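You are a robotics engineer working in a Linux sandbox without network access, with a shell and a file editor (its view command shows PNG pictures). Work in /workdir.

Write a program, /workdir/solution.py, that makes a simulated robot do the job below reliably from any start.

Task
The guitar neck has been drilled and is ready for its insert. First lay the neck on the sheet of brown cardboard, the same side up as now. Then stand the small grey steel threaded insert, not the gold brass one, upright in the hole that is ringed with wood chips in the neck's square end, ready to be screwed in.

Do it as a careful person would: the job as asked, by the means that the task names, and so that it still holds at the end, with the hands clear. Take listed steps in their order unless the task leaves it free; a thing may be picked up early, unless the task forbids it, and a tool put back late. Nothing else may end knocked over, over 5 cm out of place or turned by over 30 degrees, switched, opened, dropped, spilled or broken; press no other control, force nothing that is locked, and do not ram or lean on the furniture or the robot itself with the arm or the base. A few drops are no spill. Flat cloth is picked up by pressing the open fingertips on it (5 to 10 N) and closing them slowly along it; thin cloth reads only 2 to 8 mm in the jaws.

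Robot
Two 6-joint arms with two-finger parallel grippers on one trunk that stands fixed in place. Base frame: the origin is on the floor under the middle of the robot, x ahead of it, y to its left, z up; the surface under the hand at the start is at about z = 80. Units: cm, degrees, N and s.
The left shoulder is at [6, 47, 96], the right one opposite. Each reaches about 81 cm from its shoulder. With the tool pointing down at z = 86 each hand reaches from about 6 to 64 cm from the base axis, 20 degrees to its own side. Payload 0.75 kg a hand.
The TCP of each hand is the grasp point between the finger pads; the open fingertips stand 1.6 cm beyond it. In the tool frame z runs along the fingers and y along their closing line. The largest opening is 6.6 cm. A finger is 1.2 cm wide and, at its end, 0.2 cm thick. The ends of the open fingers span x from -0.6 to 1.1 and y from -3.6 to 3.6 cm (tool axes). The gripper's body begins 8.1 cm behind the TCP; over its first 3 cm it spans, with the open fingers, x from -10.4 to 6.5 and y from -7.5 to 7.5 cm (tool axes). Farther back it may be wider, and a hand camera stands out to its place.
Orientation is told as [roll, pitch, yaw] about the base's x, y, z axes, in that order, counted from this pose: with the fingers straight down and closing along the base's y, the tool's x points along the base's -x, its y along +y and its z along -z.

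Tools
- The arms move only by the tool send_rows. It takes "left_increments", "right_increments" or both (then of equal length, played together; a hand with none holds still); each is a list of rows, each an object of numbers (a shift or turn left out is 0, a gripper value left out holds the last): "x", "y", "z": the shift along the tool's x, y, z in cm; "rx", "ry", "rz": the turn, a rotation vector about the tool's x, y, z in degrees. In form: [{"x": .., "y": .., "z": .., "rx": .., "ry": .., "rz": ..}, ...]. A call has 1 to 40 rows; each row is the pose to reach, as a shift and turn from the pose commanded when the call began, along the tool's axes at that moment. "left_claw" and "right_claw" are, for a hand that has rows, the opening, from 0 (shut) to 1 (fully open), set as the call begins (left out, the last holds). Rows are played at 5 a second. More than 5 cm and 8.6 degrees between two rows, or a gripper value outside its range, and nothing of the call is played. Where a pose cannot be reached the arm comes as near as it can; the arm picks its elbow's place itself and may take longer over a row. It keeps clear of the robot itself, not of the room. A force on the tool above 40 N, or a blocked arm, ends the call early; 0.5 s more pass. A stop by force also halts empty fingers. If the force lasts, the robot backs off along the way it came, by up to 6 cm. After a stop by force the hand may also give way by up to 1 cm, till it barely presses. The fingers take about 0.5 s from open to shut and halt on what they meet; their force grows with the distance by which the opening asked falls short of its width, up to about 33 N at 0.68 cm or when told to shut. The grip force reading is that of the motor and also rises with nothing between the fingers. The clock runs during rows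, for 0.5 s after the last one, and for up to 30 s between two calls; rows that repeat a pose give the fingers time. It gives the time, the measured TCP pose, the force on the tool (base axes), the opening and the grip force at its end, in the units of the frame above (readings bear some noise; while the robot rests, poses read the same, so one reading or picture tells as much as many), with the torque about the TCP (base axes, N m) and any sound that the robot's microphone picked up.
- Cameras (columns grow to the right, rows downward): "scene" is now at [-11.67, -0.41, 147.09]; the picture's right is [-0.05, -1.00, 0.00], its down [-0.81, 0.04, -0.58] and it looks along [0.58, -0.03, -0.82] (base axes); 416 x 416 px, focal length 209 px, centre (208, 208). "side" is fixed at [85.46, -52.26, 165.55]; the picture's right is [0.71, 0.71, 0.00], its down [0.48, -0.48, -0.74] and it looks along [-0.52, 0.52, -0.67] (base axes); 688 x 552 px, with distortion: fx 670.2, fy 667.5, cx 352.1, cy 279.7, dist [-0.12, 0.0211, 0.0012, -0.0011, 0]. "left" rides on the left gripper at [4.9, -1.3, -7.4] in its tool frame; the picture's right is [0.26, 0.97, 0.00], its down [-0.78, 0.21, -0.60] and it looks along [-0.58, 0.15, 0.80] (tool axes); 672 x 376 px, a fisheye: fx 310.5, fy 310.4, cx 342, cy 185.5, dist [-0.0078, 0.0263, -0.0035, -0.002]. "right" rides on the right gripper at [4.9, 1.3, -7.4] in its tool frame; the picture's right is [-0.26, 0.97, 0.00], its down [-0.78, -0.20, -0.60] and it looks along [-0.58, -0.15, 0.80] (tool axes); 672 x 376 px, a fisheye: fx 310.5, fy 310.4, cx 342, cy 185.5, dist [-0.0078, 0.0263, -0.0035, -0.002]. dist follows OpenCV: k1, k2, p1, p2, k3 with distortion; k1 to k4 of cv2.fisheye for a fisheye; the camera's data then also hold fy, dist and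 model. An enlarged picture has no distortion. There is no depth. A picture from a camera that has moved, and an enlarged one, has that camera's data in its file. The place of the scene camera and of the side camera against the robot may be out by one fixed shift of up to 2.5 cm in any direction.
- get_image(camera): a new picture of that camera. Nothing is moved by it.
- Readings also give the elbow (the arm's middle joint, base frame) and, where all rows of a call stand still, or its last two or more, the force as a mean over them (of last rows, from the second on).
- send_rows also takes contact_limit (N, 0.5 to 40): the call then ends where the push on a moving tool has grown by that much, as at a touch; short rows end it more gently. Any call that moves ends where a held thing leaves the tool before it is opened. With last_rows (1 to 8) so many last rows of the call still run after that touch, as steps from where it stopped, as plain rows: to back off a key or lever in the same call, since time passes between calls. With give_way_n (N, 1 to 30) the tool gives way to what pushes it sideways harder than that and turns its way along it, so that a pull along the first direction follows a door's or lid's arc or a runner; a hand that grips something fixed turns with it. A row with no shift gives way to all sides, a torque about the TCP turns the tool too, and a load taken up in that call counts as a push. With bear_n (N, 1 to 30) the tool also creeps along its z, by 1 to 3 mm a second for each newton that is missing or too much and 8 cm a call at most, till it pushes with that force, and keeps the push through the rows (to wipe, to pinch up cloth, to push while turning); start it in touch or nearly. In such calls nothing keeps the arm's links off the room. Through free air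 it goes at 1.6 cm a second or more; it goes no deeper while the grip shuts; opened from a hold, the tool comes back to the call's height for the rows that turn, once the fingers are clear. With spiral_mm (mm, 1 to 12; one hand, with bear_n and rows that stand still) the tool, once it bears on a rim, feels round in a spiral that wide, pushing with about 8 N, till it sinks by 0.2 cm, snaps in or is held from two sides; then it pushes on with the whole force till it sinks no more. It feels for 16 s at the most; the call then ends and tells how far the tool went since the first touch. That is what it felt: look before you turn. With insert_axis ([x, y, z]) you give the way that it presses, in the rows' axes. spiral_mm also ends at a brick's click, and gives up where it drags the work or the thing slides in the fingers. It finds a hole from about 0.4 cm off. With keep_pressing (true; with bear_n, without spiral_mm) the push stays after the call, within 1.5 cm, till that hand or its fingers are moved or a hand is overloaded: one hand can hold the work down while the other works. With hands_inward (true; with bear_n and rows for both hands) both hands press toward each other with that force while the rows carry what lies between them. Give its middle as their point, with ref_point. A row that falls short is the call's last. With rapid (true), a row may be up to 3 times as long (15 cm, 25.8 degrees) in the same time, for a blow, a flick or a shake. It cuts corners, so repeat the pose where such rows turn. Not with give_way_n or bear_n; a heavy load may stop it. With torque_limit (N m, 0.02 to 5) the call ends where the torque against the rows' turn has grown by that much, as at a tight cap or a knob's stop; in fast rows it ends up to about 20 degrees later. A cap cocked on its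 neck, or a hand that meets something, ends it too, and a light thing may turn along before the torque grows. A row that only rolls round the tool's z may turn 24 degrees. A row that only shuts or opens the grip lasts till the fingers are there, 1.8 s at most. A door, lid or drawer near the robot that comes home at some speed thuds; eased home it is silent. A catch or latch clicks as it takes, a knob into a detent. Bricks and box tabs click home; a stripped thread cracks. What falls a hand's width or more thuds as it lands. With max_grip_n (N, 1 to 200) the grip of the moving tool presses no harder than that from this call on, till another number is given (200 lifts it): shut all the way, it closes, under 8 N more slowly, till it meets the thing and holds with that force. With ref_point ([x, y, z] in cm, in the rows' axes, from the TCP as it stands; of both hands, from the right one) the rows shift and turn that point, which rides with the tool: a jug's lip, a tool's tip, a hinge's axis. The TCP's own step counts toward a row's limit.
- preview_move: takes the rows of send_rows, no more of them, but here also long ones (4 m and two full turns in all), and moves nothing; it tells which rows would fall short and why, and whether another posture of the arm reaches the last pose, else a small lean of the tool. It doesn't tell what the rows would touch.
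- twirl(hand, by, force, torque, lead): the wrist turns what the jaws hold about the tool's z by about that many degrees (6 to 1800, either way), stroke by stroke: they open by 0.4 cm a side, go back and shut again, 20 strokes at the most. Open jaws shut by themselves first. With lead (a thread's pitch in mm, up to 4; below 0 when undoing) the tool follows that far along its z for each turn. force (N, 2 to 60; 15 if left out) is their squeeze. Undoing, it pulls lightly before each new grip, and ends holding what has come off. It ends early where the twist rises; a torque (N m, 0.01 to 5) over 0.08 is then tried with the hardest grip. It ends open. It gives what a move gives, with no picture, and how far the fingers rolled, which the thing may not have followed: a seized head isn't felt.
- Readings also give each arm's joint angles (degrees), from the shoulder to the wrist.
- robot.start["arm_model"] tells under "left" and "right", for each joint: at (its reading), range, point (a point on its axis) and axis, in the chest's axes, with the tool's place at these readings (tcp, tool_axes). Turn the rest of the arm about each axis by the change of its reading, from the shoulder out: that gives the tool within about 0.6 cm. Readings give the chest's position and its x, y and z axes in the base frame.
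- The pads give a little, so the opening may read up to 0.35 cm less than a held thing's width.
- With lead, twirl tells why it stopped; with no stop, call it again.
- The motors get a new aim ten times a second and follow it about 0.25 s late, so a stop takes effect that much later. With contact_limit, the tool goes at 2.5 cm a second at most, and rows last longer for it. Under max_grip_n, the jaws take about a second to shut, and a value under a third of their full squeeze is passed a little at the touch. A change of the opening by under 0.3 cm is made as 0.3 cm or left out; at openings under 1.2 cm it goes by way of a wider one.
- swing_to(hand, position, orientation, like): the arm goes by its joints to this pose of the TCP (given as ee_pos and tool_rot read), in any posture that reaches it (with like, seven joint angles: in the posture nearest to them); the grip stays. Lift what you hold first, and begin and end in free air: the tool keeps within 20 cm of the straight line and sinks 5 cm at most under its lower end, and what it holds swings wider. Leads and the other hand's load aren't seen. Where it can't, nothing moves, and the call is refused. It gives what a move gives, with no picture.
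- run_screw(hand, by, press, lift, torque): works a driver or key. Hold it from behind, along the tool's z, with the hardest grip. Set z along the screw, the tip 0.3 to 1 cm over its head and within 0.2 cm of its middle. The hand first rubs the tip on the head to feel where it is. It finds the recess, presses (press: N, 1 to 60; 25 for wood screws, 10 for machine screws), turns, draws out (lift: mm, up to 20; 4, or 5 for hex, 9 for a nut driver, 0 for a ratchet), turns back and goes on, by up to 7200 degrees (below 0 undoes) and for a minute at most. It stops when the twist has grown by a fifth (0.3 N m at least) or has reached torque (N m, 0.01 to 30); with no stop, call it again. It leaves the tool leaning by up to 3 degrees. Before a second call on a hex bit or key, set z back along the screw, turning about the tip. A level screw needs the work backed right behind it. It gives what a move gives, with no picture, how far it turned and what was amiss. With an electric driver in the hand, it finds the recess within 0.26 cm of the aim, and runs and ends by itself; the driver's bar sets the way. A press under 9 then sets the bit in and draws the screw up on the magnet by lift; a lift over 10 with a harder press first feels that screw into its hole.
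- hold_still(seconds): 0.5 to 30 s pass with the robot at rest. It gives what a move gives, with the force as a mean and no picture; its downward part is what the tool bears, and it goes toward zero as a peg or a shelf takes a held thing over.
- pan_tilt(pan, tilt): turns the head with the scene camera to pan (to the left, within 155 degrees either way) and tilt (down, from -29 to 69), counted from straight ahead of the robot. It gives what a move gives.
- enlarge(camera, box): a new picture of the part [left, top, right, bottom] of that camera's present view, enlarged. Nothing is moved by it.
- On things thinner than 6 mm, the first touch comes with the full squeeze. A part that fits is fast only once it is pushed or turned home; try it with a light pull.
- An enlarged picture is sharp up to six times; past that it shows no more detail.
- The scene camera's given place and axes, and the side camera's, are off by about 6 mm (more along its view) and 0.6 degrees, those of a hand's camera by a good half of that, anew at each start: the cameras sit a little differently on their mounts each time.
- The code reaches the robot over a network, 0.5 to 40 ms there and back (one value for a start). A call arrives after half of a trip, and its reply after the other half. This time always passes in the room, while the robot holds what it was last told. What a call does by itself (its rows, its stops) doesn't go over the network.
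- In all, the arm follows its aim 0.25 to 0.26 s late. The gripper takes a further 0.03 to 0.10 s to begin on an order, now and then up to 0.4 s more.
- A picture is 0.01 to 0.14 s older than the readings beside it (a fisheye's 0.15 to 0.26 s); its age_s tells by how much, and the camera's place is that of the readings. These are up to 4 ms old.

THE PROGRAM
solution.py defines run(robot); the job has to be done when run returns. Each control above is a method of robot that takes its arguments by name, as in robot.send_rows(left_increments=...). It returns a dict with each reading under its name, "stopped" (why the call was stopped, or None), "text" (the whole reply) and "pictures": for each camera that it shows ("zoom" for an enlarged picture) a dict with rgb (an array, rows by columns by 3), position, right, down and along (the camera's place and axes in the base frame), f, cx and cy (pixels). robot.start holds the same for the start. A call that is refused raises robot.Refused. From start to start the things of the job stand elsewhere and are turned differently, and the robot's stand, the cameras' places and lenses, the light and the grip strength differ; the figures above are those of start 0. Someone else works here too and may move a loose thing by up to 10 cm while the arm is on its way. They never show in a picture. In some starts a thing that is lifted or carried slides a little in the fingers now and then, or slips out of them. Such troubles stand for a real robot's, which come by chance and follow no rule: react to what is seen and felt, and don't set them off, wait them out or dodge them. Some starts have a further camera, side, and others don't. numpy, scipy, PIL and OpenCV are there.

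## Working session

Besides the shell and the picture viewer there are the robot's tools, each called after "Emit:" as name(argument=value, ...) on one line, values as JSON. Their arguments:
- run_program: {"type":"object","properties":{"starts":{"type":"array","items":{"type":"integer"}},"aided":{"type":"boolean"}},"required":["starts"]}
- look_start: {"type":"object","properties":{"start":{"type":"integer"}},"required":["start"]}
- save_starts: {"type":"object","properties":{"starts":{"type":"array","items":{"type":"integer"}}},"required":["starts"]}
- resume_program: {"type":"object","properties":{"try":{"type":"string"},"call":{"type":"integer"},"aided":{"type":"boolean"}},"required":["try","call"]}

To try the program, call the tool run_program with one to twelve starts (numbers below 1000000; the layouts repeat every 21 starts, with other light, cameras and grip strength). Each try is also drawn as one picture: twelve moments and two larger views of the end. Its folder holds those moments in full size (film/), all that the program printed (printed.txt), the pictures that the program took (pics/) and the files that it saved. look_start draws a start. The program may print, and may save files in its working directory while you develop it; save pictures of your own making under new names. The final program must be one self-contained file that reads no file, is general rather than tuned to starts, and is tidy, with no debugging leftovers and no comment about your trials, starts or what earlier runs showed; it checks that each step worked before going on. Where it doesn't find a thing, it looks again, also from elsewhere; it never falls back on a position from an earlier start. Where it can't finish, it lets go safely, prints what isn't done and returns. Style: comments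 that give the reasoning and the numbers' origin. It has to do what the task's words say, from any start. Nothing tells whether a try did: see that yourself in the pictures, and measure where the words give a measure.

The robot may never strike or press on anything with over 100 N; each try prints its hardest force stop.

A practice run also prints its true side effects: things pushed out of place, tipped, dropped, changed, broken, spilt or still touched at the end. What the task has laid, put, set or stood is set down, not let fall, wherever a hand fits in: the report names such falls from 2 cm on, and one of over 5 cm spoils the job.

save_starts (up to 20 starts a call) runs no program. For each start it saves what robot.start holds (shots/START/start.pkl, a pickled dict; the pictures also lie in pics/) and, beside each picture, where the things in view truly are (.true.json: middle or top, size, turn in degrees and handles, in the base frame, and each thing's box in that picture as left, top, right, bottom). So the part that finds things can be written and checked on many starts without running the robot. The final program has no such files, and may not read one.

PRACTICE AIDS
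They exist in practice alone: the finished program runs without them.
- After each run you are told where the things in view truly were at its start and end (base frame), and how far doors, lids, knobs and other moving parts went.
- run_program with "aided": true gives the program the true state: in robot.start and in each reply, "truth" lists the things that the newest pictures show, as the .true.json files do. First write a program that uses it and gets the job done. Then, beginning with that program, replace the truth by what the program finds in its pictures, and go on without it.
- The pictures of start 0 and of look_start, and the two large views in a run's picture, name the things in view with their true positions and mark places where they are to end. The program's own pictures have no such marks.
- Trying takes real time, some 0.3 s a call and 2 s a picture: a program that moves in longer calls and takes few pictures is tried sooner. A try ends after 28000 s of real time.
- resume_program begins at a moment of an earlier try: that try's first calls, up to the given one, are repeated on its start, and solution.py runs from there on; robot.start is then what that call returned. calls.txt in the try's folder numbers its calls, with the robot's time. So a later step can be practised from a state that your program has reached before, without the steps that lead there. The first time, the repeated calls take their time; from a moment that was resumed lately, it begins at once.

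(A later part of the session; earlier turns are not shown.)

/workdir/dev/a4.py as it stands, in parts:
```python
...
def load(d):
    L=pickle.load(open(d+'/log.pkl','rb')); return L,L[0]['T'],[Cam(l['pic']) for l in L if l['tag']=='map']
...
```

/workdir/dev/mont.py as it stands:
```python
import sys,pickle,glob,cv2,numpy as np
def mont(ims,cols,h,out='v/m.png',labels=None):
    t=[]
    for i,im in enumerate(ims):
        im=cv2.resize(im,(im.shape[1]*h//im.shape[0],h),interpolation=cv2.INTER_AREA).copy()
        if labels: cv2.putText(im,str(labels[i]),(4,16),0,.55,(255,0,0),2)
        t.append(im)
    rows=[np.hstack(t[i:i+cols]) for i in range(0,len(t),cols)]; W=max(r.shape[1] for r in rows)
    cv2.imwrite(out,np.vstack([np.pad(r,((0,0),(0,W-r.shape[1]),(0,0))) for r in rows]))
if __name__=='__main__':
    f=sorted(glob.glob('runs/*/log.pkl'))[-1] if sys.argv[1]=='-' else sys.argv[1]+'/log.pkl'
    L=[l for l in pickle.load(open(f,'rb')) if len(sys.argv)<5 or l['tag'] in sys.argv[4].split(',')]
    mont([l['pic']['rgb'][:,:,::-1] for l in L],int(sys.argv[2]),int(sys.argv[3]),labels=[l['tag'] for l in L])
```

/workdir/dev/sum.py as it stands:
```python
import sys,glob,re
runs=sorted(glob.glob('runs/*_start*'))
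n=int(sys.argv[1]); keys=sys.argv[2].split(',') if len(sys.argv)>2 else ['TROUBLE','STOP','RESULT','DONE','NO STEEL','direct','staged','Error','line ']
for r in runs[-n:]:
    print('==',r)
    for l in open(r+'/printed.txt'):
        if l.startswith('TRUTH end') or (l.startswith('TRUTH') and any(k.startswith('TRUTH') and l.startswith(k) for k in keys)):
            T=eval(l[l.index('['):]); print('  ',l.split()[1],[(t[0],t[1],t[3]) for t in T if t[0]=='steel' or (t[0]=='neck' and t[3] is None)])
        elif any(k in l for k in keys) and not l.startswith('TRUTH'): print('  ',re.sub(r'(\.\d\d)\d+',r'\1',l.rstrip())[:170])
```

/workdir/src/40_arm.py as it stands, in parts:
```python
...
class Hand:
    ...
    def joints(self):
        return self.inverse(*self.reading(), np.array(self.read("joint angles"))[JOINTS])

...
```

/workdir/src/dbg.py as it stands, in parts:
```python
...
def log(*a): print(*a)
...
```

Emit:
run_program(starts=[0,1,2,4,5,6], aided=true)

```text
start 0: the program ran to its end; ended at 116 s after 79 calls; force stops 0; side effects: insert is still touched; picture: runs/024_start0/film.png
truly, at the start (base frame, cm): guitar neck middle [26.2, -9.5, 81.3], turned -92.0 degrees; cardboard sheet middle [58.2, 0.2, 80.2], turned 88.0 degrees; steel threaded insert middle [49.0, -8.6, 81.0], turned 88.0 degrees; neck heel hole top [27.3, 16.8, 80.9], turned -92.0 degrees; brass threaded insert middle [49.2, 1.4, 81.0], turned 88.0 degrees
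truly, at the end (base frame, cm): guitar neck middle [55.1, -3.8, 81.7], turned -91.0 degrees; cardboard sheet middle [58.2, 0.2, 80.2], turned 88.0 degrees; steel threaded insert middle [27.1, -48.4, 108.3], turned 53.0 degrees; neck heel hole top [55.6, 22.6, 81.3], turned -91.0 degrees; black neck bolt middle [35.0, 65.0, 83.6], turned -90.0 degrees; mahogany trial block middle [35.0, 65.0, 81.4], turned -90.0 degrees; plywood board middle [62.6, -55.1, 97.8], turned -90.0 degrees; grip mat middle [63.5, -56.5, 97.2], its own corners [[50.2, -36.0, 97.2], [50.2, -76.1, 97.2], [71.0, -77.4, 97.2], [80.0, -36.0, 97.2]], 100% lying open; drill chuck middle [65.0, -55.0, 118.1], turned to 0.0 degrees (shut 0.0, open 360.0); long hex key middle [48.3, 70.0, 81.0], turned -90.0 degrees; drill press table middle [64.5, -55.6, 95.4], slid to 0.0 (shut 0.0, open 4.0); quill lock lever middle [63.9, -47.5, 128.0], turned to 70.0 degrees (shut 0.0, open 70.0); vise jaw middle [20.8, 83.0, 85.8], slid to 8.0 (shut 0.0, open 9.0); drill quill middle [65.0, -55.0, 128.9], slid to 0.0 (shut 0.0, open 6.0)
truly, parts that move: vise jaw slides from 0 (shut) to 90 (open) mm: 80 at the start, 80 to 80 on the way, 80 at the end; drill chuck turns from 0 (shut) to 360 (open) degrees: 0 at the start, 0 to 0 on the way, 0 at the end; drill press table slides from 0 (shut) to 40 (open) mm: 0 at the start, 0 to 0 on the way, 0 at the end; quill lock lever turns from 0 (shut) to 70 (open) degrees: 70 at the start, 70 to 70 on the way, 70 at the end; drill quill slides from 0 (shut) to 60 (open) mm: 0 at the start, 0 to 0 on the way, 0 at the end
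-8.9] 6.59
   right at [ 55.45 -17.12  93.76] miss [ 0.06 -0.09 -0.24] [-0.11  0.01  0.09] F [1.8, 1.0, -7.0] 6.59
survey neck [56.58 22.27] -91.27695900162284 sheet [58.91 -0.41] 88.5 steel [49.43 -9.19] [array([49.7 ,  0.88]), array([49.43, -9.19]), array([53.43, 26.79])] 1.0138257020119523
TRUTH survey [('guitar', [55.1, -3.8, 81.7], -91.0, 0), ('steel', [49.0, -8.6, 81.0], 88.0, 0), ('neck', [55.6, 22.6, 81.3], -91.0, None)]
direct 34.172642904188926 30.000000000000004
staged 2.9633056158046855 right 12.000000000000018 [43.84 -3.01 80.4 ]
grip [('right', 3.01, 0.0, array([ 27.12, -48.82, 107.77]))]
   right at [49.11 -9.3  89.72] miss [-0.14  0.04 -0.19] [-0.09  0.15 -0.15] F [-18.7, -16.6, -3.3] 3.01
   right at [49.5  -9.23 84.81] miss [ 0.01 -0.09 -0.1 ] [-0.02  0.21 -0.03] F [1.3, 1.7, 5.9] 3.01
socket [-0.07 -0.42 -0.21] [-1.17 -0.65] 0.71 0
   right at [49.52 -9.17 82.34] miss [ 0.03 -0.03 -0.17] [-0.28  0.01 -0.05] F [18.9, 15.2, -4.6] 3.01
socket [-0.03 -0.05  0.08] [0.61 0.2 ] 0.79 0
   right at [49.44 -9.19 81.38] miss [-0.05 -0.06 -0.23] [-0.11 -0.11 -0.02] F [2.8, 3.1, 6.0] 3.01
socket [ 0.04  0.04 -0.03] [-0.45  0.26] 0.85 0
   right at [49.55 -9.08 80.94] miss [0.01 0.02 0.05] [ 0.02 -0.26 -0.01] F [-12.4, -10.7, 2.5] 3.01
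   right at [49.59 -9.12 80.94] miss [ 0.03 -0.04  0.  ] [-0.08 -0.06  0.08] F [4.3, 3.4, -1.6] 3.01
grip [('right', 1.12, 19.3, array([49.49, -9.1 , 80.8 ]))]
socket [-0.03 -0.03  0.02] [ 0.02 -0.1 ] 0.88 0
held [0.17 0.01 0.37] 0.10275657094960401
TRUTH taken [('guitar', [55.1, -3.8, 81.7], -91.0, 0), ('steel', [48.9, -8.5, 81.1], 88.0, 0), ('neck', [55.6, 22.6, 81.3], -91.0, None), ('brass', [49.3, 1.4, 81.0], 88.0, 0)]
   right at [49.51 -8.99 82.26] miss [0.02 0.1  0.06] [ 0.2  -0.09  0.04] F [4.6, 3.0, -8.2] 1.12
socket [-0.04 -0.01  0.06] [0.31 0.08] 0.6 0
socket [0.06 0.05 0.02] [13.02  7.67] 0.34 15
socket [-1.63 -0.56  1.08] [-42.47  32.59] 0.41 -15
socket [0.06 0.05 0.05] [12.99 13.67] 0.33 30
socket [-0.03 -0.    0.13] [-20.12  -7.75] 0.33 -30
TROUBLE the steel insert is not where it was expected
TRUTH trouble [('guitar', [55.1, -3.8, 81.7], -91.0, 0), ('steel', [49.0, -8.4, 82.6], 88.0, 0), ('neck', [55.6, 22.6, 81.3], -91.0, None), ('brass', [49.3, 1.4, 81.0], 88.0, 0)]
   right at [49.44 -9.03 93.91] miss [-0.06 -0.03 -0.09] [-0.14  0.16  0.08] F [1.6, 1.0, -7.7] 1.12
TRUTH end [('guitar', [55.1, -3.8, 81.7], -91.0, 0), ('steel', [27.1, -48.4, 108.3], 53.0, 12), ('neck', [55.6, 22.6, 81.3], -91.0, None)]

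start 1: the program ran to its end; ended at 158 s after 120 calls; force stops 0; side effects: insert is still touched; picture: runs/024_start1/film.png
truly, at the start (base frame, cm): guitar neck middle [36.5, -13.4, 81.3], turned -90.0 degrees; cardboard sheet middle [62.2, 8.5, 80.2], turned 91.0 degrees; steel threaded insert middle [53.4, -0.7, 81.0], turned 91.0 degrees; neck heel hole top [36.5, 13.0, 80.9], turned -90.0 degrees; brass threaded insert middle [53.2, 9.3, 81.0], turned 91.0 degrees; right bench drawer middle [47.2, -8.0, 67.8], slid to 0.0 (shut 0.0, open 34.0)
truly, at the end (base frame, cm): guitar neck middle [59.3, 3.4, 81.7], turned -94.0 degrees; cardboard sheet middle [62.2, 8.5, 80.2], turned 91.0 degrees; steel threaded insert middle [26.8, 47.6, 108.2], turned 106.0 degrees; neck heel hole top [60.9, 29.7, 81.3], turned -94.0 degrees; black neck bolt middle [40.0, 70.0, 83.6], turned -90.0 degrees; mahogany trial block middle [40.0, 70.0, 81.4], turned -90.0 degrees; drill press switch middle [61.6, -49.3, 133.2], turned to -25.0 degrees (shut -25.0, open 25.0); plywood board middle [67.6, -50.1, 97.8], turned -90.0 degrees; grip mat middle [68.5, -51.5, 97.2], its own corners [[55.2, -31.0, 97.2], [55.2, -71.1, 97.2], [76.0, -72.4, 97.2], [85.0, -31.0, 97.2]], 100% lying open; drill chuck middle [70.0, -50.0, 118.1], turned to 0.0 degrees (shut 0.0, open 360.0); long hex key middle [53.3, 75.0, 81.0], turned -90.0 degrees; drill press table middle [69.5, -50.7, 95.4], slid to 0.0 (shut 0.0, open 4.0)
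truly, parts that move: right bench drawer slides from 0 (shut) to 340 (open) mm: 0 at the start, 0 to 0 on the way, 0 at the end; drill press switch turns from -25 (shut) to 25 (open) degrees: -25 at the start, -25 to -25 on the way, -25 at the end; drill chuck turns from 0 (shut) to 360 (open) degrees: 0 at the start, 0 to 0 on the way, 0 at the end; drill press table slides from 0 (shut) to 40 (open) mm: 0 at the start, 0 to 0 on the way, 0 at the end; left bench drawer slides from 0 (shut) to 340 (open) mm: 0 at the start, 0 to 0 on the way, 0 at the end
[-0.14 -0.07  0.08] [-0.25 -0.04 -0.01] F [-0.2, -0.8, -9.1] 3.01
survey neck [61.96 28.81] -94.2800571295827 sheet [63.71  8.98] 89.0 steel [51.84  7.72] [array([54.3 ,  9.93]), array([51.84,  7.72]), array([58.24,  9.06]), array([58.7 , 15.54]), array([58.36, 10.74])] 0.9788830441738161
TRUTH survey [('guitar', [59.3, 3.4, 81.7], -94.0, 0), ('steel', [50.9, 7.1, 81.0], 95.0, 0), ('neck', [60.9, 29.7, 81.3], -94.0, None)]
direct 1.156884321431556 21.999999999999964
grip [('left', 3.01, 0.0, array([ 27.8 ,  49.1 , 107.93]))]
   left at [51.27  7.91 89.92] miss [-0.17  0.11 -0.01] [ 0.11  0.28 -0.06] F [-14.5, 17.8, -1.4] 3.01
   left at [52.01  7.81 84.76] miss [ 0.02  0.12 -0.17] [ 0.01  0.29 -0.19] F [1.4, -2.6, 4.7] 3.01
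socket [-0.03  0.03  0.03] [0.09 0.08] 0.77 0
   left at [51.95  7.72 82.51] miss [-0.04  0.03 -0.02] [-0.08 -0.25  0.19] F [3.5, -3.0, 5.7] 3.01
socket [-0.03 -0.03  0.07] [ 0.18 -0.06] 0.78 0
   left at [51.87  7.65 81.29] miss [-0.12 -0.03 -0.34] [0.2  0.33 0.33] F [-11.9, 12.1, 2.3] 3.01
socket [ 0.01  0.04 -0.04] [0.06 0.  ] 0.82 0
   left at [52.14  7.61 81.03] miss [ 0.13 -0.12  0.15] [ 0.11 -0.08 -0.15] F [-0.3, 0.3, 4.6] 3.01
   left at [52.15  7.6  81.03] miss [ 0.01 -0.01  0.  ] [0. 0. 0.] F [-6.8, 6.5, -0.7] 3.01
grip [('left', 1.12, 20.5, array([52.18,  7.58, 81.08]))]
socket [0.04 0.08 0.09] [0.3  1.18] 0.82 0
held [0.55 0.06 0.47] 1.2205956143183665
TRUTH taken [('guitar', [59.3, 3.4, 81.7], -94.0, 0), ('steel', [50.9, 7.0, 81.1], 96.0, 1), ('neck', [60.9, 29.7, 81.3], -94.0, None), ('brass', [53.2, 9.3, 81.0], 91.0, 0)]
   left at [52.08  7.6  85.17] miss [-0.1   0.02 -0.57] [ 0.34  0.32 -0.5 ] F [-0.5, 0.1, -8.3] 1.12
socket [-0.01 -0.02 -0.  ] [0.69 0.75] 0.73 0
held [0.56 0.04 0.47] 1.0199402224239118
   left at [62.65 28.71 85.88] miss [-0.2   0.23  0.14] [0.11 0.21 0.28] F [-19.1, 6.7, -0.3] 1.12
socket [ 0.1   0.01 -0.07] [1.24 0.7 ] 0.89 0
held [0.5  0.08 0.57] 1.4269368977204695
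hole [62.79 28.16 82.15] [ 0.83 -0.64 -0.95] 0.25
TROUBLE the hole is not to be seen
TRUTH trouble [('guitar', [59.3, 3.4, 81.7], -94.0, 0), ('steel', [61.4, 28.0, 86.0], 89.0, 2), ('neck', [60.9, 29.7, 81.3], -94.0, None), ('brass', [53.2, 9.3, 81.0], 91.0, 0), ('guitar', [103.8, 29.5, 81.4], -4.0, 0)]
   left at [62.64 28.72 94.11] miss [-0.    0.    0.11] [-0.19 -0.26 -0.22] F [0.3, -0.2, -8.6] 1.12
TRUTH end [('guitar', [59.3, 3.4, 81.7], -94.0, 0), ('steel', [26.8, 47.6, 108.2], 106.0, 24), ('neck', [60.9, 29.7, 81.3], -94.0, None)]

start 2: the program ran to its end; ended at 130 s after 95 calls; force stops 0; side effects: insert is still touched; picture: runs/024_start2/film.png
truly, at the start (base frame, cm): guitar neck middle [23.9, 39.6, 81.3], turned 89.0 degrees; cardboard sheet middle [55.6, 5.2, 80.2], turned 92.0 degrees; steel threaded insert middle [46.9, -4.1, 81.0], turned 92.0 degrees; neck heel hole top [23.7, 13.3, 80.9], turned 89.0 degrees; brass threaded insert middle [46.6, 5.9, 81.0], turned 92.0 degrees; black neck bolt middle [35.0, 65.0, 83.6], turned -90.0 degrees; mahogany trial block middle [35.0, 65.0, 81.4], turned -90.0 degrees; long hex key middle [48.3, 70.0, 81.0], turned -90.0 degrees
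truly, at the end (base frame, cm): guitar neck middle [53.0, 9.9, 81.7], turned 87.0 degrees; cardboard sheet middle [55.7, 5.2, 80.2], turned 92.0 degrees; steel threaded insert middle [26.9, -47.8, 108.1], turned 80.0 degrees; neck heel hole top [51.5, -16.4, 81.3], turned 87.0 degrees; black neck bolt middle [35.0, 65.0, 83.6], turned -90.0 degrees; mahogany trial block middle [35.0, 65.0, 81.4], turned -90.0 degrees; plywood board middle [62.6, -55.1, 97.8], turned -90.0 degrees; drill press switch middle [56.6, -54.3, 133.2], turned to -25.0 degrees (shut -25.0, open 25.0); grip mat middle [63.5, -56.5, 97.2], its own corners [[50.2, -36.0, 97.2], [50.2, -76.1, 97.2], [71.0, -77.4, 97.2], [80.0, -36.0, 97.2]], 100% lying open; drill chuck middle [65.0, -55.0, 118.1], turned to 0.0 degrees (shut 0.0, open 360.0); long hex key middle [48.3, 70.0, 81.0], turned -90.0 degrees; drill press table middle [64.5, -55.6, 95.4], slid to 0.0 (shut 0.0, open 4.0); quill lock lever middle [63.9, -47.5, 128.0], turned to 70.0 degrees (shut 0.0, open 70.0); drill quill middle [65.0, -55.0, 128.9], slid to 0.0 (shut 0.0, open 6.0); vise jaw middle [20.8, 83.0, 85.8], slid to 8.0 (shut 0.0, open 9.0)
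truly, parts that move: vise jaw slides from 0 (shut) to 90 (open) mm: 80 at the start, 80 to 80 on the way, 80 at the end; drill press switch turns from -25 (shut) to 25 (open) degrees: -25 at the start, -25 to -25 on the way, -25 at the end; drill chuck turns from 0 (shut) to 360 (open) degrees: 0 at the start, 0 to 0 on the way, 0 at the end; drill press table slides from 0 (shut) to 40 (open) mm: 0 at the start, 0 to 0 on the way, 0 at the end; quill lock lever turns from 0 (shut) to 70 (open) degrees: 70 at the start, 70 to 70 on the way, 70 at the end; drill quill slides from 0 (shut) to 60 (open) mm: 0 at the start, 0 to 0 on the way, 0 at the end; vise handle turns from 0 (shut) to 8100 (open) degrees: 7200 at the start, 7200 to 7200 on the way, 7200 at the end; left bench drawer slides from 0 (shut) to 340 (open) mm: 0 at the start, 0 to 0 on the way, 0 at the end
1] [ 0.07 -0.04] 0.76 0
held [ 0.26 -0.01  0.48] 0.08109633370211237
   right at [ 49.02 -15.72  85.65] miss [-0.04  0.06  0.02] [ 0.26 -0.11 -0.41] F [17.7, 13.2, -3.6] 1.11
socket [ 0.08  0.01 -0.06] [ 0.06 -0.56] 0.9 0
held [ 0.21 -0.04  0.56] 0.5673509502658786
hole [ 48.38 -16.28  83.12] [-0.12 -0.09  0.02] 0.57
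   right at [ 48.53 -16.07  85.41] miss [-0.04  0.03  0.09] [ 0.22 -0.16 -0.04] F [17.8, 12.6, -3.1] 1.11
socket [-0.04 -0.    0.05] [ 0.06 -0.28] 0.9 0
held [ 0.23 -0.02  0.49] 0.2873305290691935
hole [ 48.34 -16.27  83.21] [-0.04  0.01  0.08] 0.51
   right at [ 48.54 -16.2   85.14] miss [ 0.03 -0.08  0.29] [ 0.07  0.22 -0.01] F [-2.9, -1.8, 3.9] 1.13
socket [-0.02  0.03 -0.04] [ 0.26 -0.57] 0.9 0
held [0.24 0.02 0.54] 0.6257787236763969
hole [ 48.34 -16.28  83.16] [ 0.01 -0.01 -0.04] 0.51
TRUTH over [('guitar', [53.0, 9.9, 81.7], 87.0, 0), ('steel', [51.5, -16.4, 85.2], 119.0, 0), ('neck', [51.5, -16.4, 81.3], 87.0, None), ('brass', [46.6, 5.9, 81.0], 92.0, 0)]
   right at [ 48.5  -16.22  84.39] miss [ 0.04 -0.01  0.19] [-0.05 -0.11 -0.  ] F [2.8, 0.3, 5.5] 1.13
down 0.45 [0.1  0.03 0.64]
   right at [ 48.51 -16.2   83.64] miss [0.11 0.06 0.09] [ 0.2  -0.3   0.03] F [4.8, 2.6, 9.2] 1.13
down -0.2 [ 0.12  0.06 -0.11]
   right at [ 48.61 -16.12  84.37] miss [ 0.09  0.08 -0.17] [-0.15  0.19 -0.07] F [-1.1, -0.4, -7.6] 1.13
   right at [ 48.65 -16.09  85.62] miss [-0.01 -0.03 -0.33] [-0.26  0.35 -0.08] F [1.5, 0.4, -8.6] 1.13
socket [-0.   -0.02 -0.  ] [ 0.75 -0.02] 0.92 0
held [ 0.26 -0.    0.53] 0.7459393541566062
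   right at [ 48.72 -15.96  85.57] miss [0.12 0.13 0.22] [ 0.22 -0.16 -0.04] F [14.6, 9.7, -2.9] 1.13
socket [-0.01  0.01  0.  ] [ 0.28 -0.5 ] 0.91 0
held [0.26 0.01 0.53] 0.5727555949566219
hole [ 48.47 -16.26  83.15] [ 0.13  0.01 -0.02] 0.54
   right at [ 48.62 -16.22  84.63] miss [-0.06 -0.1  -0.2 ] [ 0.03 -0.06  0.03] F [0.8, 0.9, 5.0] 1.13
socket [ 0.02 -0.01 -0.02] [ 0.14 -0.24] 0.91 0
held [ 0.25 -0.01  0.55] 0.2779024379733002
hole [ 48.7  -16.19  82.77] [ 0.23  0.07 -0.38] 0.27
TROUBLE the hole is not to be seen
TRUTH trouble [('guitar', [53.0, 9.9, 81.7], 87.0, 0), ('steel', [51.6, -16.5, 84.7], 118.0, 0), ('neck', [51.5, -16.4, 81.3], 87.0, None), ('brass', [46.6, 5.9, 81.0], 92.0, 0)]
   right at [ 48.6  -16.26  94.08] miss [-0.01 -0.04  0.08] [ 0.25 -0.19  0.04] F [1.2, 0.1, -8.2] 1.11
TRUTH end [('guitar', [53.0, 9.9, 81.7], 87.0, 0), ('steel', [27.0, -47.8, 108.1], 80.0, 17), ('neck', [51.5, -16.4, 81.3], 87.0, None)]

start 4: the program ran to its end; ended at 164 s after 129 calls; force stops 0; side effects: none; picture: runs/024_start4/film.png
truly, at the start (base frame, cm): guitar neck middle [31.5, -8.4, 81.3], turned -90.0 degrees; cardboard sheet middle [56.1, 4.9, 80.2], turned -89.0 degrees; steel threaded insert middle [64.9, 14.1, 81.0], turned -89.0 degrees; neck heel hole top [31.5, 18.0, 80.9], turned -90.0 degrees; brass threaded insert middle [65.1, 4.1, 81.0], turned -89.0 degrees
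truly, at the end (base frame, cm): guitar neck middle [48.2, 1.1, 81.7], turned -88.0 degrees; cardboard sheet middle [56.1, 4.9, 80.2], turned -89.0 degrees; steel threaded insert middle [47.5, 27.5, 83.7], turned -86.0 degrees; neck heel hole top [47.5, 27.4, 81.3], turned -88.0 degrees; plywood board middle [62.6, -45.1, 97.8], turned -90.0 degrees; black neck bolt middle [35.0, 75.0, 83.6], turned -90.0 degrees; drill press switch middle [56.7, -44.3, 133.2], turned to -25.0 degrees (shut -25.0, open 25.0); grip mat middle [63.5, -46.5, 97.2], its own corners [[50.2, -26.0, 97.2], [50.2, -66.1, 97.2], [71.0, -67.3, 97.2], [80.0, -26.0, 97.2]], 100% lying open; drill chuck middle [65.0, -45.0, 118.1], turned to 0.0 degrees (shut 0.0, open 360.0); mahogany trial block middle [35.0, 75.0, 81.4], turned -90.0 degrees; drill press table middle [64.5, -45.6, 95.4], slid to 0.0 (shut 0.0, open 4.0); quill lock lever middle [63.9, -37.4, 128.0], turned to 70.0 degrees (shut 0.0, open 70.0); drill quill middle [65.0, -45.0, 128.9], slid to 0.0 (shut 0.0, open 6.0); left bench drawer middle [42.2, 55.0, 67.8], slid to 0.0 (shut 0.0, open 34.0)
truly, parts that move: drill press switch turns from -25 (shut) to 25 (open) degrees: -25 at the start, -25 to -25 on the way, -25 at the end; drill chuck turns from 0 (shut) to 360 (open) degrees: 0 at the start, 0 to 0 on the way, 0 at the end; drill press table slides from 0 (shut) to 40 (open) mm: 0 at the start, 0 to 0 on the way, 0 at the end; quill lock lever turns from 0 (shut) to 70 (open) degrees: 70 at the start, 70 to 70 on the way, 70 at the end; drill quill slides from 0 (shut) to 60 (open) mm: 0 at the start, 0 to 0 on the way, 0 at the end; left bench drawer slides from 0 (shut) to 340 (open) mm: 0 at the start, 0 to 0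 on the way, 0 at the end; right bench drawer slides from 0 (shut) to 340 (open) mm: 0 at the start, 0 to 0 on the way, 0 at the end
 -2.0] 3.0
grip [('left', 1.1, 17.1, array([60.54, 19.04, 80.93]))]
socket [ 0.09 -0.01 -0.01] [0.02 0.85] 0.91 0
held [0.27 0.02 0.44] 0.851076883611067
TRUTH taken [('guitar', [48.2, 1.1, 81.7], -88.0, 0), ('steel', [59.9, 18.6, 81.1], -87.0, 1), ('neck', [47.5, 27.5, 81.3], -88.0, None), ('brass', [65.1, 4.1, 81.0], -89.0, 0), ('neck', [92.8, 37.0, 80.6], -90.0, 0)]
   left at [60.53 19.03 85.31] miss [-0.02 -0.01 -0.3 ] [0.04 0.09 0.1 ] F [5.6, -2.8, -7.1] 1.1
socket [0.02 0.03 0.01] [0.23 0.62] 0.87 0
held [0.26 0.05 0.43] 0.6585873074637555
   left at [49.26 27.85 85.63] miss [0.01 0.1  0.04] [ 0.21  0.14 -0.12] F [15.4, -9.4, -2.8] 1.1
socket [-0.01 -0.    0.01] [ 0.55 -0.2 ] 0.91 0
held [0.27 0.05 0.41] 0.5885259107751961
hole [48.17 27.93 83.09] [-0.47 -0.15 -0.01] 0.49
   left at [48.5  27.78 85.22] miss [0.02 0.04 0.05] [ 0.16  0.06 -0.01] F [15.9, -6.2, -3.2] 1.1
socket [ 0.02 -0.02 -0.02] [ 0.32 -0.01] 0.9 0
held [0.25 0.04 0.44] 0.3170567910091285
hole [48.18 27.92 83.15] [ 0.01 -0.01  0.06] 0.55
   left at [48.44 27.62 84.94] miss [ 0.05 -0.16  0.2 ] [-0.5  -0.31  0.51] F [3.1, -0.7, 6.8] 1.1
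socket [-0.    0.02  0.01] [-0.42  0.75] 0.91 0
held [0.24 0.07 0.42] 0.8610206330591271
hole [48.24 27.92 83.12] [ 0.05 -0.01 -0.03] 0.44
TRUTH over [('guitar', [48.2, 1.1, 81.7], -88.0, 0), ('steel', [47.7, 27.3, 85.0], -84.0, 1), ('neck', [47.5, 27.5, 81.3], -88.0, None), ('brass', [65.1, 4.1, 81.0], -89.0, 0)]
   left at [48.34 27.71 84.07] miss [-0.01 -0.09  0.02] [-0.3  -0.06 -0.05] F [2.4, -2.2, 6.9] 1.1
down 0.45 [ 0.05 -0.12  0.47]
   left at [48.33 27.82 83.6 ] miss [ 0.05 -0.01  0.2 ] [ 0.01 -0.53 -0.18] F [-9.0, 4.6, 4.1] 1.1
down -0.2 [ 0.05 -0.01  0.  ]
   left at [48.34 27.81 83.62] miss [ 0.   -0.01  0.02] [ 0.09 -0.04  0.03] F [3.2, -1.4, -2.6] 1.1
grip [('left', 3.0, 0.1, array([48.28, 27.78, 83.63]))]
socket [-0.05  0.02  0.01] [ 0.22 -0.09] 0.92 0
RESULT [0.   0.01 0.01] 0.2402239768689814
TRUTH open [('guitar', [48.2, 1.1, 81.7], -88.0, 0), ('steel', [47.5, 27.5, 83.7], -86.0, 0), ('neck', [47.5, 27.4, 81.3], -88.0, None), ('brass', [65.1, 4.1, 81.0], -89.0, 0), ('neck', [90.0, 34.2, 80.6], -90.0, 0)]
   left at [48.31 27.84 86.81] miss [0.03 0.06 0.18] [ 0.21 -0.21 -0.1 ] F [-1.9, 1.3, -9.2] 3.0
DONE
   left at [48.23 27.92 94.06] miss [-0.08  0.08  0.06] [ 0.13  0.05 -0.16] F [0.7, 0.0, -9.8] 3.0
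TRUTH end [('guitar', [48.2, 1.1, 81.7], -88.0, 0), ('steel', [47.5, 27.5, 83.7], -86.0, 0), ('neck', [47.5, 27.4, 81.3], -88.0, None)]

start 5: the program ran to its end; ended at 186 s after 150 calls; force stops 0; side effects: insert is still touched; picture: runs/024_start5/film.png
truly, at the start (base frame, cm): guitar neck middle [31.5, 32.0, 81.3], turned 89.0 degrees; cardboard sheet middle [62.3, 5.9, 80.2], turned 96.0 degrees; steel threaded insert middle [54.3, -4.0, 81.0], turned 96.0 degrees; neck heel hole top [31.0, 5.7, 80.9], turned 89.0 degrees; brass threaded insert middle [53.2, 5.9, 81.0], turned 96.0 degrees; right bench drawer middle [47.2, -13.0, 67.8], slid to 0.0 (shut 0.0, open 34.0)
truly, at the end (base frame, cm): guitar neck middle [60.2, 10.6, 81.7], turned 88.0 degrees; cardboard sheet middle [62.3, 5.9, 80.2], turned 96.0 degrees; steel threaded insert middle [27.0, -47.5, 108.3], turned 40.0 degrees; neck heel hole top [59.3, -15.8, 81.3], turned 88.0 degrees; black neck bolt middle [40.0, 65.0, 83.6], turned -90.0 degrees; mahogany trial block middle [40.0, 65.0, 81.4], turned -90.0 degrees; long hex key middle [53.3, 70.0, 81.0], turned -90.0 degrees; drill press switch middle [61.6, -54.3, 133.2], turned to -25.0 degrees (shut -25.0, open 25.0); vise jaw middle [25.8, 83.0, 85.8], slid to 8.0 (shut 0.0, open 9.0); plywood board middle [67.6, -55.1, 97.8], turned -90.0 degrees; grip mat middle [68.5, -56.5, 97.2], its own corners [[55.2, -36.0, 97.2], [55.2, -76.1, 97.2], [76.0, -77.4, 97.2], [85.0, -36.0, 97.2]], 100% lying open; drill chuck middle [70.0, -55.0, 118.1], turned to 0.0 degrees (shut 0.0, open 360.0); vise handle middle [17.1, 83.0, 84.0], turned to 7200.0 degrees (shut 0.0, open 8100.0)
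truly, parts that move: right bench drawer slides from 0 (shut) to 340 (open) mm: 0 at the start, 0 to 0 on the way, 0 at the end; vise jaw slides from 0 (shut) to 90 (open) mm: 80 at the start, 80 to 80 on the way, 80 at the end; vise handle turns from 0 (shut) to 8100 (open) degrees: 7200 at the start, 7200 to 7200 on the way, 7200 at the end; drill press switch turns from -25 (shut) to 25 (open) degrees: -25 at the start, -25 to -25 on the way, -25 at the end; drill chuck turns from 0 (shut) to 360 (open) degrees: 0 at the start, 0 to 0 on the way, 0 at the end; left bench drawer slides from 0 (shut) to 340 (open) mm: 0 at the start, 0 to 0 on the way, 0 at the end; drill press table slides from 0 (shut) to 40 (open) mm: 0 at the start, 0 to 0 on the way, 0 at the end
, array([ 26.54, -47.19, 108.72]))]
   right at [47.98 -3.76 89.71] miss [ 0.16  0.14 -0.23] [-0.14  0.32 -0.06] F [-16.7, -16.5, -0.8] 3.0
   right at [48.33 -3.4  84.82] miss [ 0.08  0.06 -0.12] [0.04 0.03 0.38] F [-0.8, -0.6, 4.8] 3.0
socket [-0.09  0.14  0.18] [0.74 0.42] 0.83 0
   right at [48.23 -3.48 82.57] miss [-0.01 -0.02  0.03] [ 0.13 -0.28 -0.15] F [5.2, 3.9, 6.1] 3.0
socket [-0.08  0.03  0.22] [-0.01  0.24] 0.9 0
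   right at [48.12 -3.42 81.45] miss [-0.13  0.04 -0.19] [-0.16  0.34 -0.27] F [-16.3, -18.3, 2.5] 3.0
socket [ 0.03 -0.04 -0.  ] [0.3  0.09] 0.92 0
   right at [48.28 -3.58 80.89] miss [ 0.01 -0.08 -0.05] [-0.27  0.06 -0.1 ] F [2.5, 3.3, 5.3] 3.0
   right at [48.19 -3.68 80.8 ] miss [-0.09 -0.1  -0.08] [-0.29  0.27  0.02] F [-2.7, -3.3, -1.2] 3.0
grip [('right', 1.13, 19.2, array([48.27, -3.61, 80.86]))]
socket [ 0.01 -0.03  0.01] [-0.04  0.14] 0.92 0
held [ 0.26 -0.03  0.37] 0.14274227722045155
TRUTH taken [('guitar', [60.2, 10.6, 81.7], 88.0, 0), ('steel', [48.3, -4.6, 81.1], 84.0, 0), ('neck', [59.3, -15.8, 81.3], 88.0, None), ('brass', [53.3, 5.9, 81.0], 96.0, 0)]
   right at [48.07 -3.72 84.74] miss [-0.2  -0.1  -0.81] [-0.6   0.68 -0.01] F [-1.5, -0.7, -8.7] 1.13
socket [-0.01 -0.01  0.05] [0.47 0.6 ] 0.78 0
held [ 0.25 -0.02  0.32] 0.7634838185169579
   right at [ 60.24 -14.67  85.5 ] miss [-0.17 -0.19 -0.  ] [0.01 0.1  0.17] F [-22.7, -13.4, 0.5] 1.13
socket [ 0.11  0.03 -0.12] [-0.42 -0.69] 0.95 0
held [ 0.21 -0.05  0.47] 0.8058700876740955
hole [ 59.36 -14.86  83.12] [-0.47 -0.01  0.02] 0.49
   right at [ 59.67 -14.79  85.33] miss [ 0.13 -0.1   0.09] [ 0.31 -0.2  -0.38] F [22.2, 12.3, -4.4] 1.13
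socket [-0.07 -0.04  0.06] [-0.1 -0.6] 0.96 0
held [ 0.26 -0.04  0.38] 0.6123526792729161
hole [ 59.32 -14.87  83.14] [-0.04 -0.01  0.02] 0.42
   right at [ 59.25 -14.8   84.1 ] miss [-0.26 -0.1  -0.59] [-0.5   0.56  0.06] F [2.7, 0.1, 5.0] 1.13
socket [0.02 0.02 0.  ] [0.62 0.2 ] 0.96 0
held [ 0.23 -0.03  0.39] 0.6464108527738432
hole [ 59.77 -14.47  82.17] [ 0.45  0.39 -0.97] 0.18
TROUBLE the hole is not to be seen
TRUTH trouble [('guitar', [60.2, 10.6, 81.7], 88.0, 0), ('steel', [59.2, -15.8, 84.2], 69.0, 0), ('neck', [59.3, -15.8, 81.3], 88.0, None), ('brass', [53.3, 5.9, 81.0], 96.0, 0)]
   right at [ 59.24 -14.76  94.22] miss [-0.01  0.04  0.22] [ 0.06 -0.44 -0.  ] F [-1.9, -2.1, -9.1] 1.13
TRUTH end [('guitar', [60.2, 10.6, 81.7], 88.0, 0), ('steel', [27.0, -47.5, 108.3], 40.0, 25), ('neck', [59.3, -15.8, 81.3], 88.0, None)]

start 6: the program ran to its end; ended at 174 s after 134 calls; force stops 0; side effects: none; picture: runs/024_start6/film.png
truly, at the start (base frame, cm): guitar neck middle [31.3, -27.1, 81.3], turned -84.0 degrees; cardboard sheet middle [59.8, 6.2, 80.2], turned 95.0 degrees; steel threaded insert middle [51.5, -3.5, 81.0], turned 95.0 degrees; neck heel hole top [28.7, -0.9, 80.9], turned -84.0 degrees; brass threaded insert middle [50.7, 6.5, 81.0], turned 95.0 degrees; plywood board middle [62.6, -55.1, 97.8], turned -90.0 degrees; grip mat middle [63.5, -56.5, 97.2], its own corners [[50.2, -36.0, 97.2], [50.2, -76.1, 97.2], [71.0, -77.3, 97.2], [80.0, -36.0, 97.2]], 100% lying open; drill press table middle [64.5, -55.6, 95.4], slid to 0.0 (shut 0.0, open 4.0); drill chuck middle [65.0, -55.0, 118.1], turned to 0.0 degrees (shut 0.0, open 360.0); quill lock lever middle [63.9, -47.4, 128.0], turned to 70.0 degrees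 (shut 0.0, open 70.0); drill press switch middle [56.7, -54.3, 133.2], turned to -25.0 degrees (shut -25.0, open 25.0); drill quill middle [65.0, -55.0, 128.9], slid to 0.0 (shut 0.0, open 6.0)
truly, at the end (base frame, cm): guitar neck middle [56.9, 2.7, 81.7], turned -93.0 degrees; cardboard sheet middle [59.9, 6.2, 80.2], turned 94.0 degrees; steel threaded insert middle [58.5, 29.0, 83.7], turned 147.0 degrees; neck heel hole top [58.5, 29.0, 81.3], turned -93.0 degrees; black neck bolt middle [35.0, 65.0, 83.6], turned -90.0 degrees; mahogany trial block middle [35.0, 65.0, 81.4], turned -90.0 degrees; plywood board middle [62.6, -55.1, 97.8], turned -90.0 degrees; drill press switch middle [56.7, -54.3, 133.2], turned to -25.0 degrees (shut -25.0, open 25.0); long hex key middle [48.3, 70.0, 81.0], turned -90.0 degrees; grip mat middle [63.5, -56.5, 97.2], its own corners [[50.2, -36.0, 97.2], [50.2, -76.1, 97.2], [71.0, -77.3, 97.2], [80.0, -36.0, 97.2]], 100% lying open; drill chuck middle [65.0, -55.0, 118.1], turned to 0.0 degrees (shut 0.0, open 360.0); drill press table middle [64.5, -55.6, 95.4], slid to 0.0 (shut 0.0, open 4.0); quill lock lever middle [63.9, -47.4, 128.0], turned to 70.0 degrees (shut 0.0, open 70.0); vise jaw middle [20.8, 83.0, 85.8], slid to 8.0 (shut 0.0, open 9.0); drill quill middle [65.0, -55.0, 128.9], slid to 0.0 (shut 0.0, open 6.0); left bench drawer middle [42.2, 45.0, 67.8], slid to 0.0 (shut 0.0, open 34.0)
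truly, parts that move: drill press table slides from 0 (shut) to 40 (open) mm: 0 at the start, 0 to 0 on the way, 0 at the end; drill chuck turns from 0 (shut) to 360 (open) degrees: 0 at the start, 0 to 0 on the way, 0 at the end; quill lock lever turns from 0 (shut) to 70 (open) degrees: 70 at the start, 70 to 70 on the way, 70 at the end; drill press switch turns from -25 (shut) to 25 (open) degrees: -25 at the start, -25 to -25 on the way, -25 at the end; drill quill slides from 0 (shut) to 60 (open) mm: 0 at the start, 0 to 0 on the way, 0 at the end; vise jaw slides from 0 (shut) to 90 (open) mm: 80 at the start, 80 to 80 on the way, 80 at the end; left bench drawer slides from 0 (shut) to 340 (open) mm: 0 at the start, 0 to 0 on the way, 0 at the end; right bench drawer slides from 0 (shut) to 340 (open) mm: 0 at the start, 0 to 0 on the way, 0 at the end
p [('left', 1.14, 17.5, array([44.2 ,  1.88, 81.  ]))]
socket [0.09 0.05 0.1 ] [0.56 0.09] 0.92 0
held [0.29 0.09 0.5 ] 0.5637891107146961
TRUTH taken [('guitar', [57.0, 2.8, 81.7], -93.0, 0), ('steel', [45.3, 0.4, 81.1], 99.0, 0), ('neck', [58.6, 29.1, 81.3], -93.0, None), ('brass', [50.8, 6.5, 81.0], 94.0, 0)]
   left at [44.11  2.02 85.14] miss [-0.1   0.14 -0.52] [ 0.45  0.26 -0.24] F [0.1, 0.2, -10.0] 1.14
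socket [0.01 0.01 0.  ] [ 0.72 -0.15] 0.85 0
held [0.29 0.1  0.5 ] 0.7303154868936743
   left at [58.15 30.29 85.83] miss [ 0.1  -0.16  0.17] [-0.   -0.12  0.24] F [-21.8, 5.8, -1.2] 1.09
socket [-0.   -0.05 -0.08] [-1.34 -0.15] 0.85 0
held [0.24 0.06 0.59] 1.35164713102088
hole [57.38 30.7  82.89] [-0.02 -0.07 -0.21] 0.6
   left at [57.67 30.71 85.04] miss [ 0.04  0.16 -0.08] [ 0.04 -0.02  0.38] F [23.4, -8.4, -2.1] 1.09
socket [-0.01 -0.03 -0.01] [-2.73  0.62] 0.87 0
held [0.24 0.04 0.6 ] 2.8030420958488915
hole [57.38 30.73 82.91] [-0.    0.03  0.02] 0.45
   left at [57.6  30.66 84.76] miss [0.04 0.03 0.11] [0.16 0.05 0.22] F [3.8, -0.6, 5.9] 1.09
socket [ 0.03 -0.01 -0.01] [-2.8   0.62] 0.87 0
held [0.21 0.04 0.62] 2.870330625716585
hole [57.41 30.68 82.94] [ 0.03 -0.05  0.03] 0.43
TRUTH over [('guitar', [57.0, 2.8, 81.7], -93.0, 0), ('steel', [58.8, 29.1, 84.9], 155.0, 3), ('neck', [58.6, 29.1, 81.3], -93.0, None), ('brass', [50.8, 6.5, 81.0], 94.0, 0), ('neck', [90.3, 41.0, 80.8], -173.0, 86)]
   left at [57.43 30.49 84.16] miss [-0.04 -0.13  0.12] [-0.16 -0.03 -0.38] F [5.1, -2.5, 6.1] 1.09
down 0.45 [ 0.02 -0.15  0.57]
   left at [57.45 30.57 83.56] miss [ 0.04 -0.07  0.17] [-0.13 -0.27  0.04] F [6.5, -2.6, 9.6] 1.11
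down -0.2 [ 0.04 -0.07 -0.03]
   left at [57.48 30.55 83.56] miss [ 0.03 -0.02  0.  ] [-0.15 -0.16 -0.14] F [16.1, -4.0, 1.2] 1.09
grip [('left', 3.0, 0.1, array([57.5 , 30.58, 83.54]))]
socket [-0.13  0.01  0.02] [ 0.86 -0.09] 0.85 0
RESULT [-0.1  -0.06 -0.  ] 0.8651596837420727
TRUTH open [('guitar', [56.9, 2.7, 81.7], -93.0, 0), ('steel', [58.5, 29.0, 83.7], 147.0, 0), ('neck', [58.5, 29.0, 81.3], -93.0, None), ('brass', [50.8, 6.5, 81.0], 94.0, 0), ('neck', [90.3, 41.0, 80.8], -173.0, 86)]
   left at [57.44 30.56 86.36] miss [-0.06 -0.02 -0.18] [ 0.03  0.11 -0.19] F [-2.6, 0.6, -9.6] 3.0
DONE
   left at [57.38 30.62 93.89] miss [-0.06  0.06 -0.11] [-0.03 -0.1   0.09] F [-1.9, 1.0, -9.9] 3.0
TRUTH end [('guitar', [56.9, 2.7, 81.7], -93.0, 0), ('steel', [58.5, 29.0, 83.7], 147.0, 0), ('neck', [58.5, 29.0, 81.3], -93.0, None)]
```

```bash
cd /workdir; python3 dev/sum.py 6
```

```text
== runs/024_start0
   direct 34.17 30.00
   staged 2.96 right 12.00 [43.84 -3.01 80.4 ]
   TROUBLE the steel insert is not where it was expected
   end [('steel', [27.1, -48.4, 108.3], 12), ('neck', [55.6, 22.6, 81.3], None)]
== runs/024_start1
   direct 3.74 29.99
   staged 2.93 left 37.99 [51.68  7.69 80.4 ]
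   direct 1.15 21.99
   TROUBLE the hole is not to be seen
   end [('steel', [26.8, 47.6, 108.2], 24), ('neck', [60.9, 29.7, 81.3], None)]
== runs/024_start2
   direct 0.44 17.99
   TROUBLE the hole is not to be seen
   end [('steel', [27.0, -47.8, 108.1], 17), ('neck', [51.5, -16.4, 81.3], None)]
== runs/024_start4
   direct 3.95 30.00
   staged 2.44 left 38.00 [60.48 19.35 80.4 ]
   direct 0.14 20.00
   RESULT [0.   0.01 0.01] 0.24
   DONE
   end [('steel', [47.5, 27.5, 83.7], 0), ('neck', [47.5, 27.4, 81.3], None)]
== runs/024_start5
   direct 0.82 30.00
   TROUBLE the steel insert is not where it was expected
   direct 31.72 29.99
   staged 3.24 left 39.99 [48.49 -3.7  80.4 ]
   direct 0.44 23.99
   TROUBLE the hole is not to be seen
   end [('steel', [27.0, -47.5, 108.3], 25), ('neck', [59.3, -15.8, 81.3], None)]
== runs/024_start6
   direct 4.00 29.99
   staged 2.60 right 23.99 [44.08  1.83 80.4 ]
   direct 0.10 17.99
   RESULT [-0.1  -0.06 -0.  ] 0.86
   DONE
   end [('steel', [58.5, 29.0, 83.7], 0), ('neck', [58.5, 29.0, 81.3], None)]
```

```bash
cd /workdir; python3 - <<'E'
import sys; sys.path.insert(0,'dev')
from mont import *
ims=[];lab=[]
for s,k in ((0,1),(1,1),(2,3),(5,2)):
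    L=[l for l in pickle.load(open(f'runs/024_start{s}/log.pkl','rb')) if l['tag'] in('left_zoom','right_zoom')]
    for l in L[-k:]: ims.append(l['pic']['rgb'][:,:,::-1]); lab.append(s)
L=[l for l in pickle.load(open(f'runs/024_start1/log.pkl','rb')) if l['tag']=='scene_zoom']
ims.append(cv2.resize(L[-1]['pic']['rgb'][:,:,::-1],(672,672))); lab.append('1 map')
mont(ims,4,400,labels=lab)
np.set_printoptions(precision=2,suppress=True,linewidth=200)
for s in (5,):
  for j in pickle.load(open(f'runs/024_start{s}/joints.pkl','rb'))[-22:]:
    k=[1,2,3]
    print(j['h'][0],j['n'],int(j['learn']),'dq',(j['goal']-j['q0'])[k],'way',j['way'][k],'q-c',(j['q']-j['c'])[k],'err',(j['q']-j['goal'])[k],'z',j['tip'][2].round(1))
E
```

```text
l 4 1 dq [ 0.69  0.32 -0.18] way [ 1.  1. -1.] q-c [ 0.32  0.45 -0.59] err [-0.01  0.29 -0.79] z 81.6
l 3 0 dq [ 0.9  -0.62  0.43] way [ 1. -1.  1.] q-c [ 0.27  0.85 -0.2 ] err [-0.06  0.28 -0.05] z 80.9
l 1 0 dq [0. 0. 0.] way [0. 0. 0.] q-c [ 1.49  0.49 -0.04] err [0.01 0.01 0.25] z 80.9
l 9 1 dq [-3.58 -1.3   2.62] way [-1. -1.  1.] q-c [ 3.27  0.5  -0.01] err [ 0.62 -0.06  0.14] z 84.2
l 7 1 dq [-2.96  4.88 20.83] way [-1.  1.  1.] q-c [ 3.15  0.14 -0.65] err [ 0.04 -0.25 -0.62] z 85.1
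l 6 1 dq [2.6  0.45 0.09] way [1. 1. 1.] q-c [0.16 0.62 0.36] err [-0.17  0.43  0.89] z 82.3
l 4 1 dq [ 1.19 -0.48 -0.91] way [ 1. -1. -1.] q-c [0.32 0.73 0.82] err [0.13 0.22 1.25] z 80.9
l 2 0 dq [ 0.39  0.15 -1.25] way [ 1.  1. -1.] q-c [0.04 0.42 0.43] err [-0.25 -0.12  0.06] z 80.9
l 1 0 dq [0. 0. 0.] way [0. 0. 0.] q-c [1.75 0.56 0.09] err [ 0.03 -0.06 -0.18] z 80.9
l 7 0 dq [-2.82 -0.76  0.34] way [-1. -1.  1.] q-c [3.12 0.86 0.04] err [-0.02  0.17 -0.15] z 83.9
l 7 0 dq [-6.48 -7.98 -0.03] way [-1. -1.  1.] q-c [2.93 1.06 0.09] err [-0.21  0.37 -0.1 ] z 94.0
r 13 0 dq [ 61.85 -38.07  -2.06] way [ 1. -1.  1.] q-c [ 1.05 -0.3  -0.02] err [ 0.8  -1.05  0.13] z 89.7
r 4 1 dq [ 3.94  2.6  -0.37] way [ 1.  1. -1.] q-c [ 0.55 -0.34  0.5 ] err [ 0.3  -0.32  0.35] z 84.8
r 2 1 dq [ 2.19  0.02 -0.24] way [ 1.  1. -1.] q-c [0.25 0.21 0.15] err [-0.24  0.48 -0.28] z 82.6
r 3 1 dq [ 0.87 -0.29 -0.1 ] way [ 1. -1. -1.] q-c [0.55 0.56 0.12] err [ 0.25 -0.19 -0.09] z 81.4
r 2 0 dq [0.37 0.48 0.07] way [ 1.  1. -1.] q-c [ 0.57 -0.38 -0.14] err [ 0.08 -0.11 -0.28] z 80.9
r 1 0 dq [0. 0. 0.] way [0. 0. 0.] q-c [ 1.57  0.14 -0.03] err [ 0.04 -0.02 -0.02] z 80.8
r 10 1 dq [-3.99 -2.21  0.44] way [-1. -1.  1.] q-c [ 3.29  0.64 -0.19] err [ 0.72  0.04 -0.04] z 84.7
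r 11 1 dq [  5.1  -10.47   0.51] way [ 1. -1.  1.] q-c [-0.03  1.6   0.03] err [-0.53  0.97  0.22] z 85.5
r 4 1 dq [-0.78  1.77 -0.48] way [-1.  1. -1.] q-c [ 3.06 -0.09  0.23] err [-0.15  0.19  0.1 ] z 85.3
r 3 1 dq [ 0.45  0.32 -0.13] way [ 1.  1. -1.] q-c [ 0.4   0.26 -0.05] err [ 0.32  0.38 -0.27] z 84.1
r 7 0 dq [ -4.57 -10.88   0.45] way [-1. -1.  1.] q-c [ 2.71  1.8  -0.21] err [-0.38  0.39 -0.2 ] z 94.2
```

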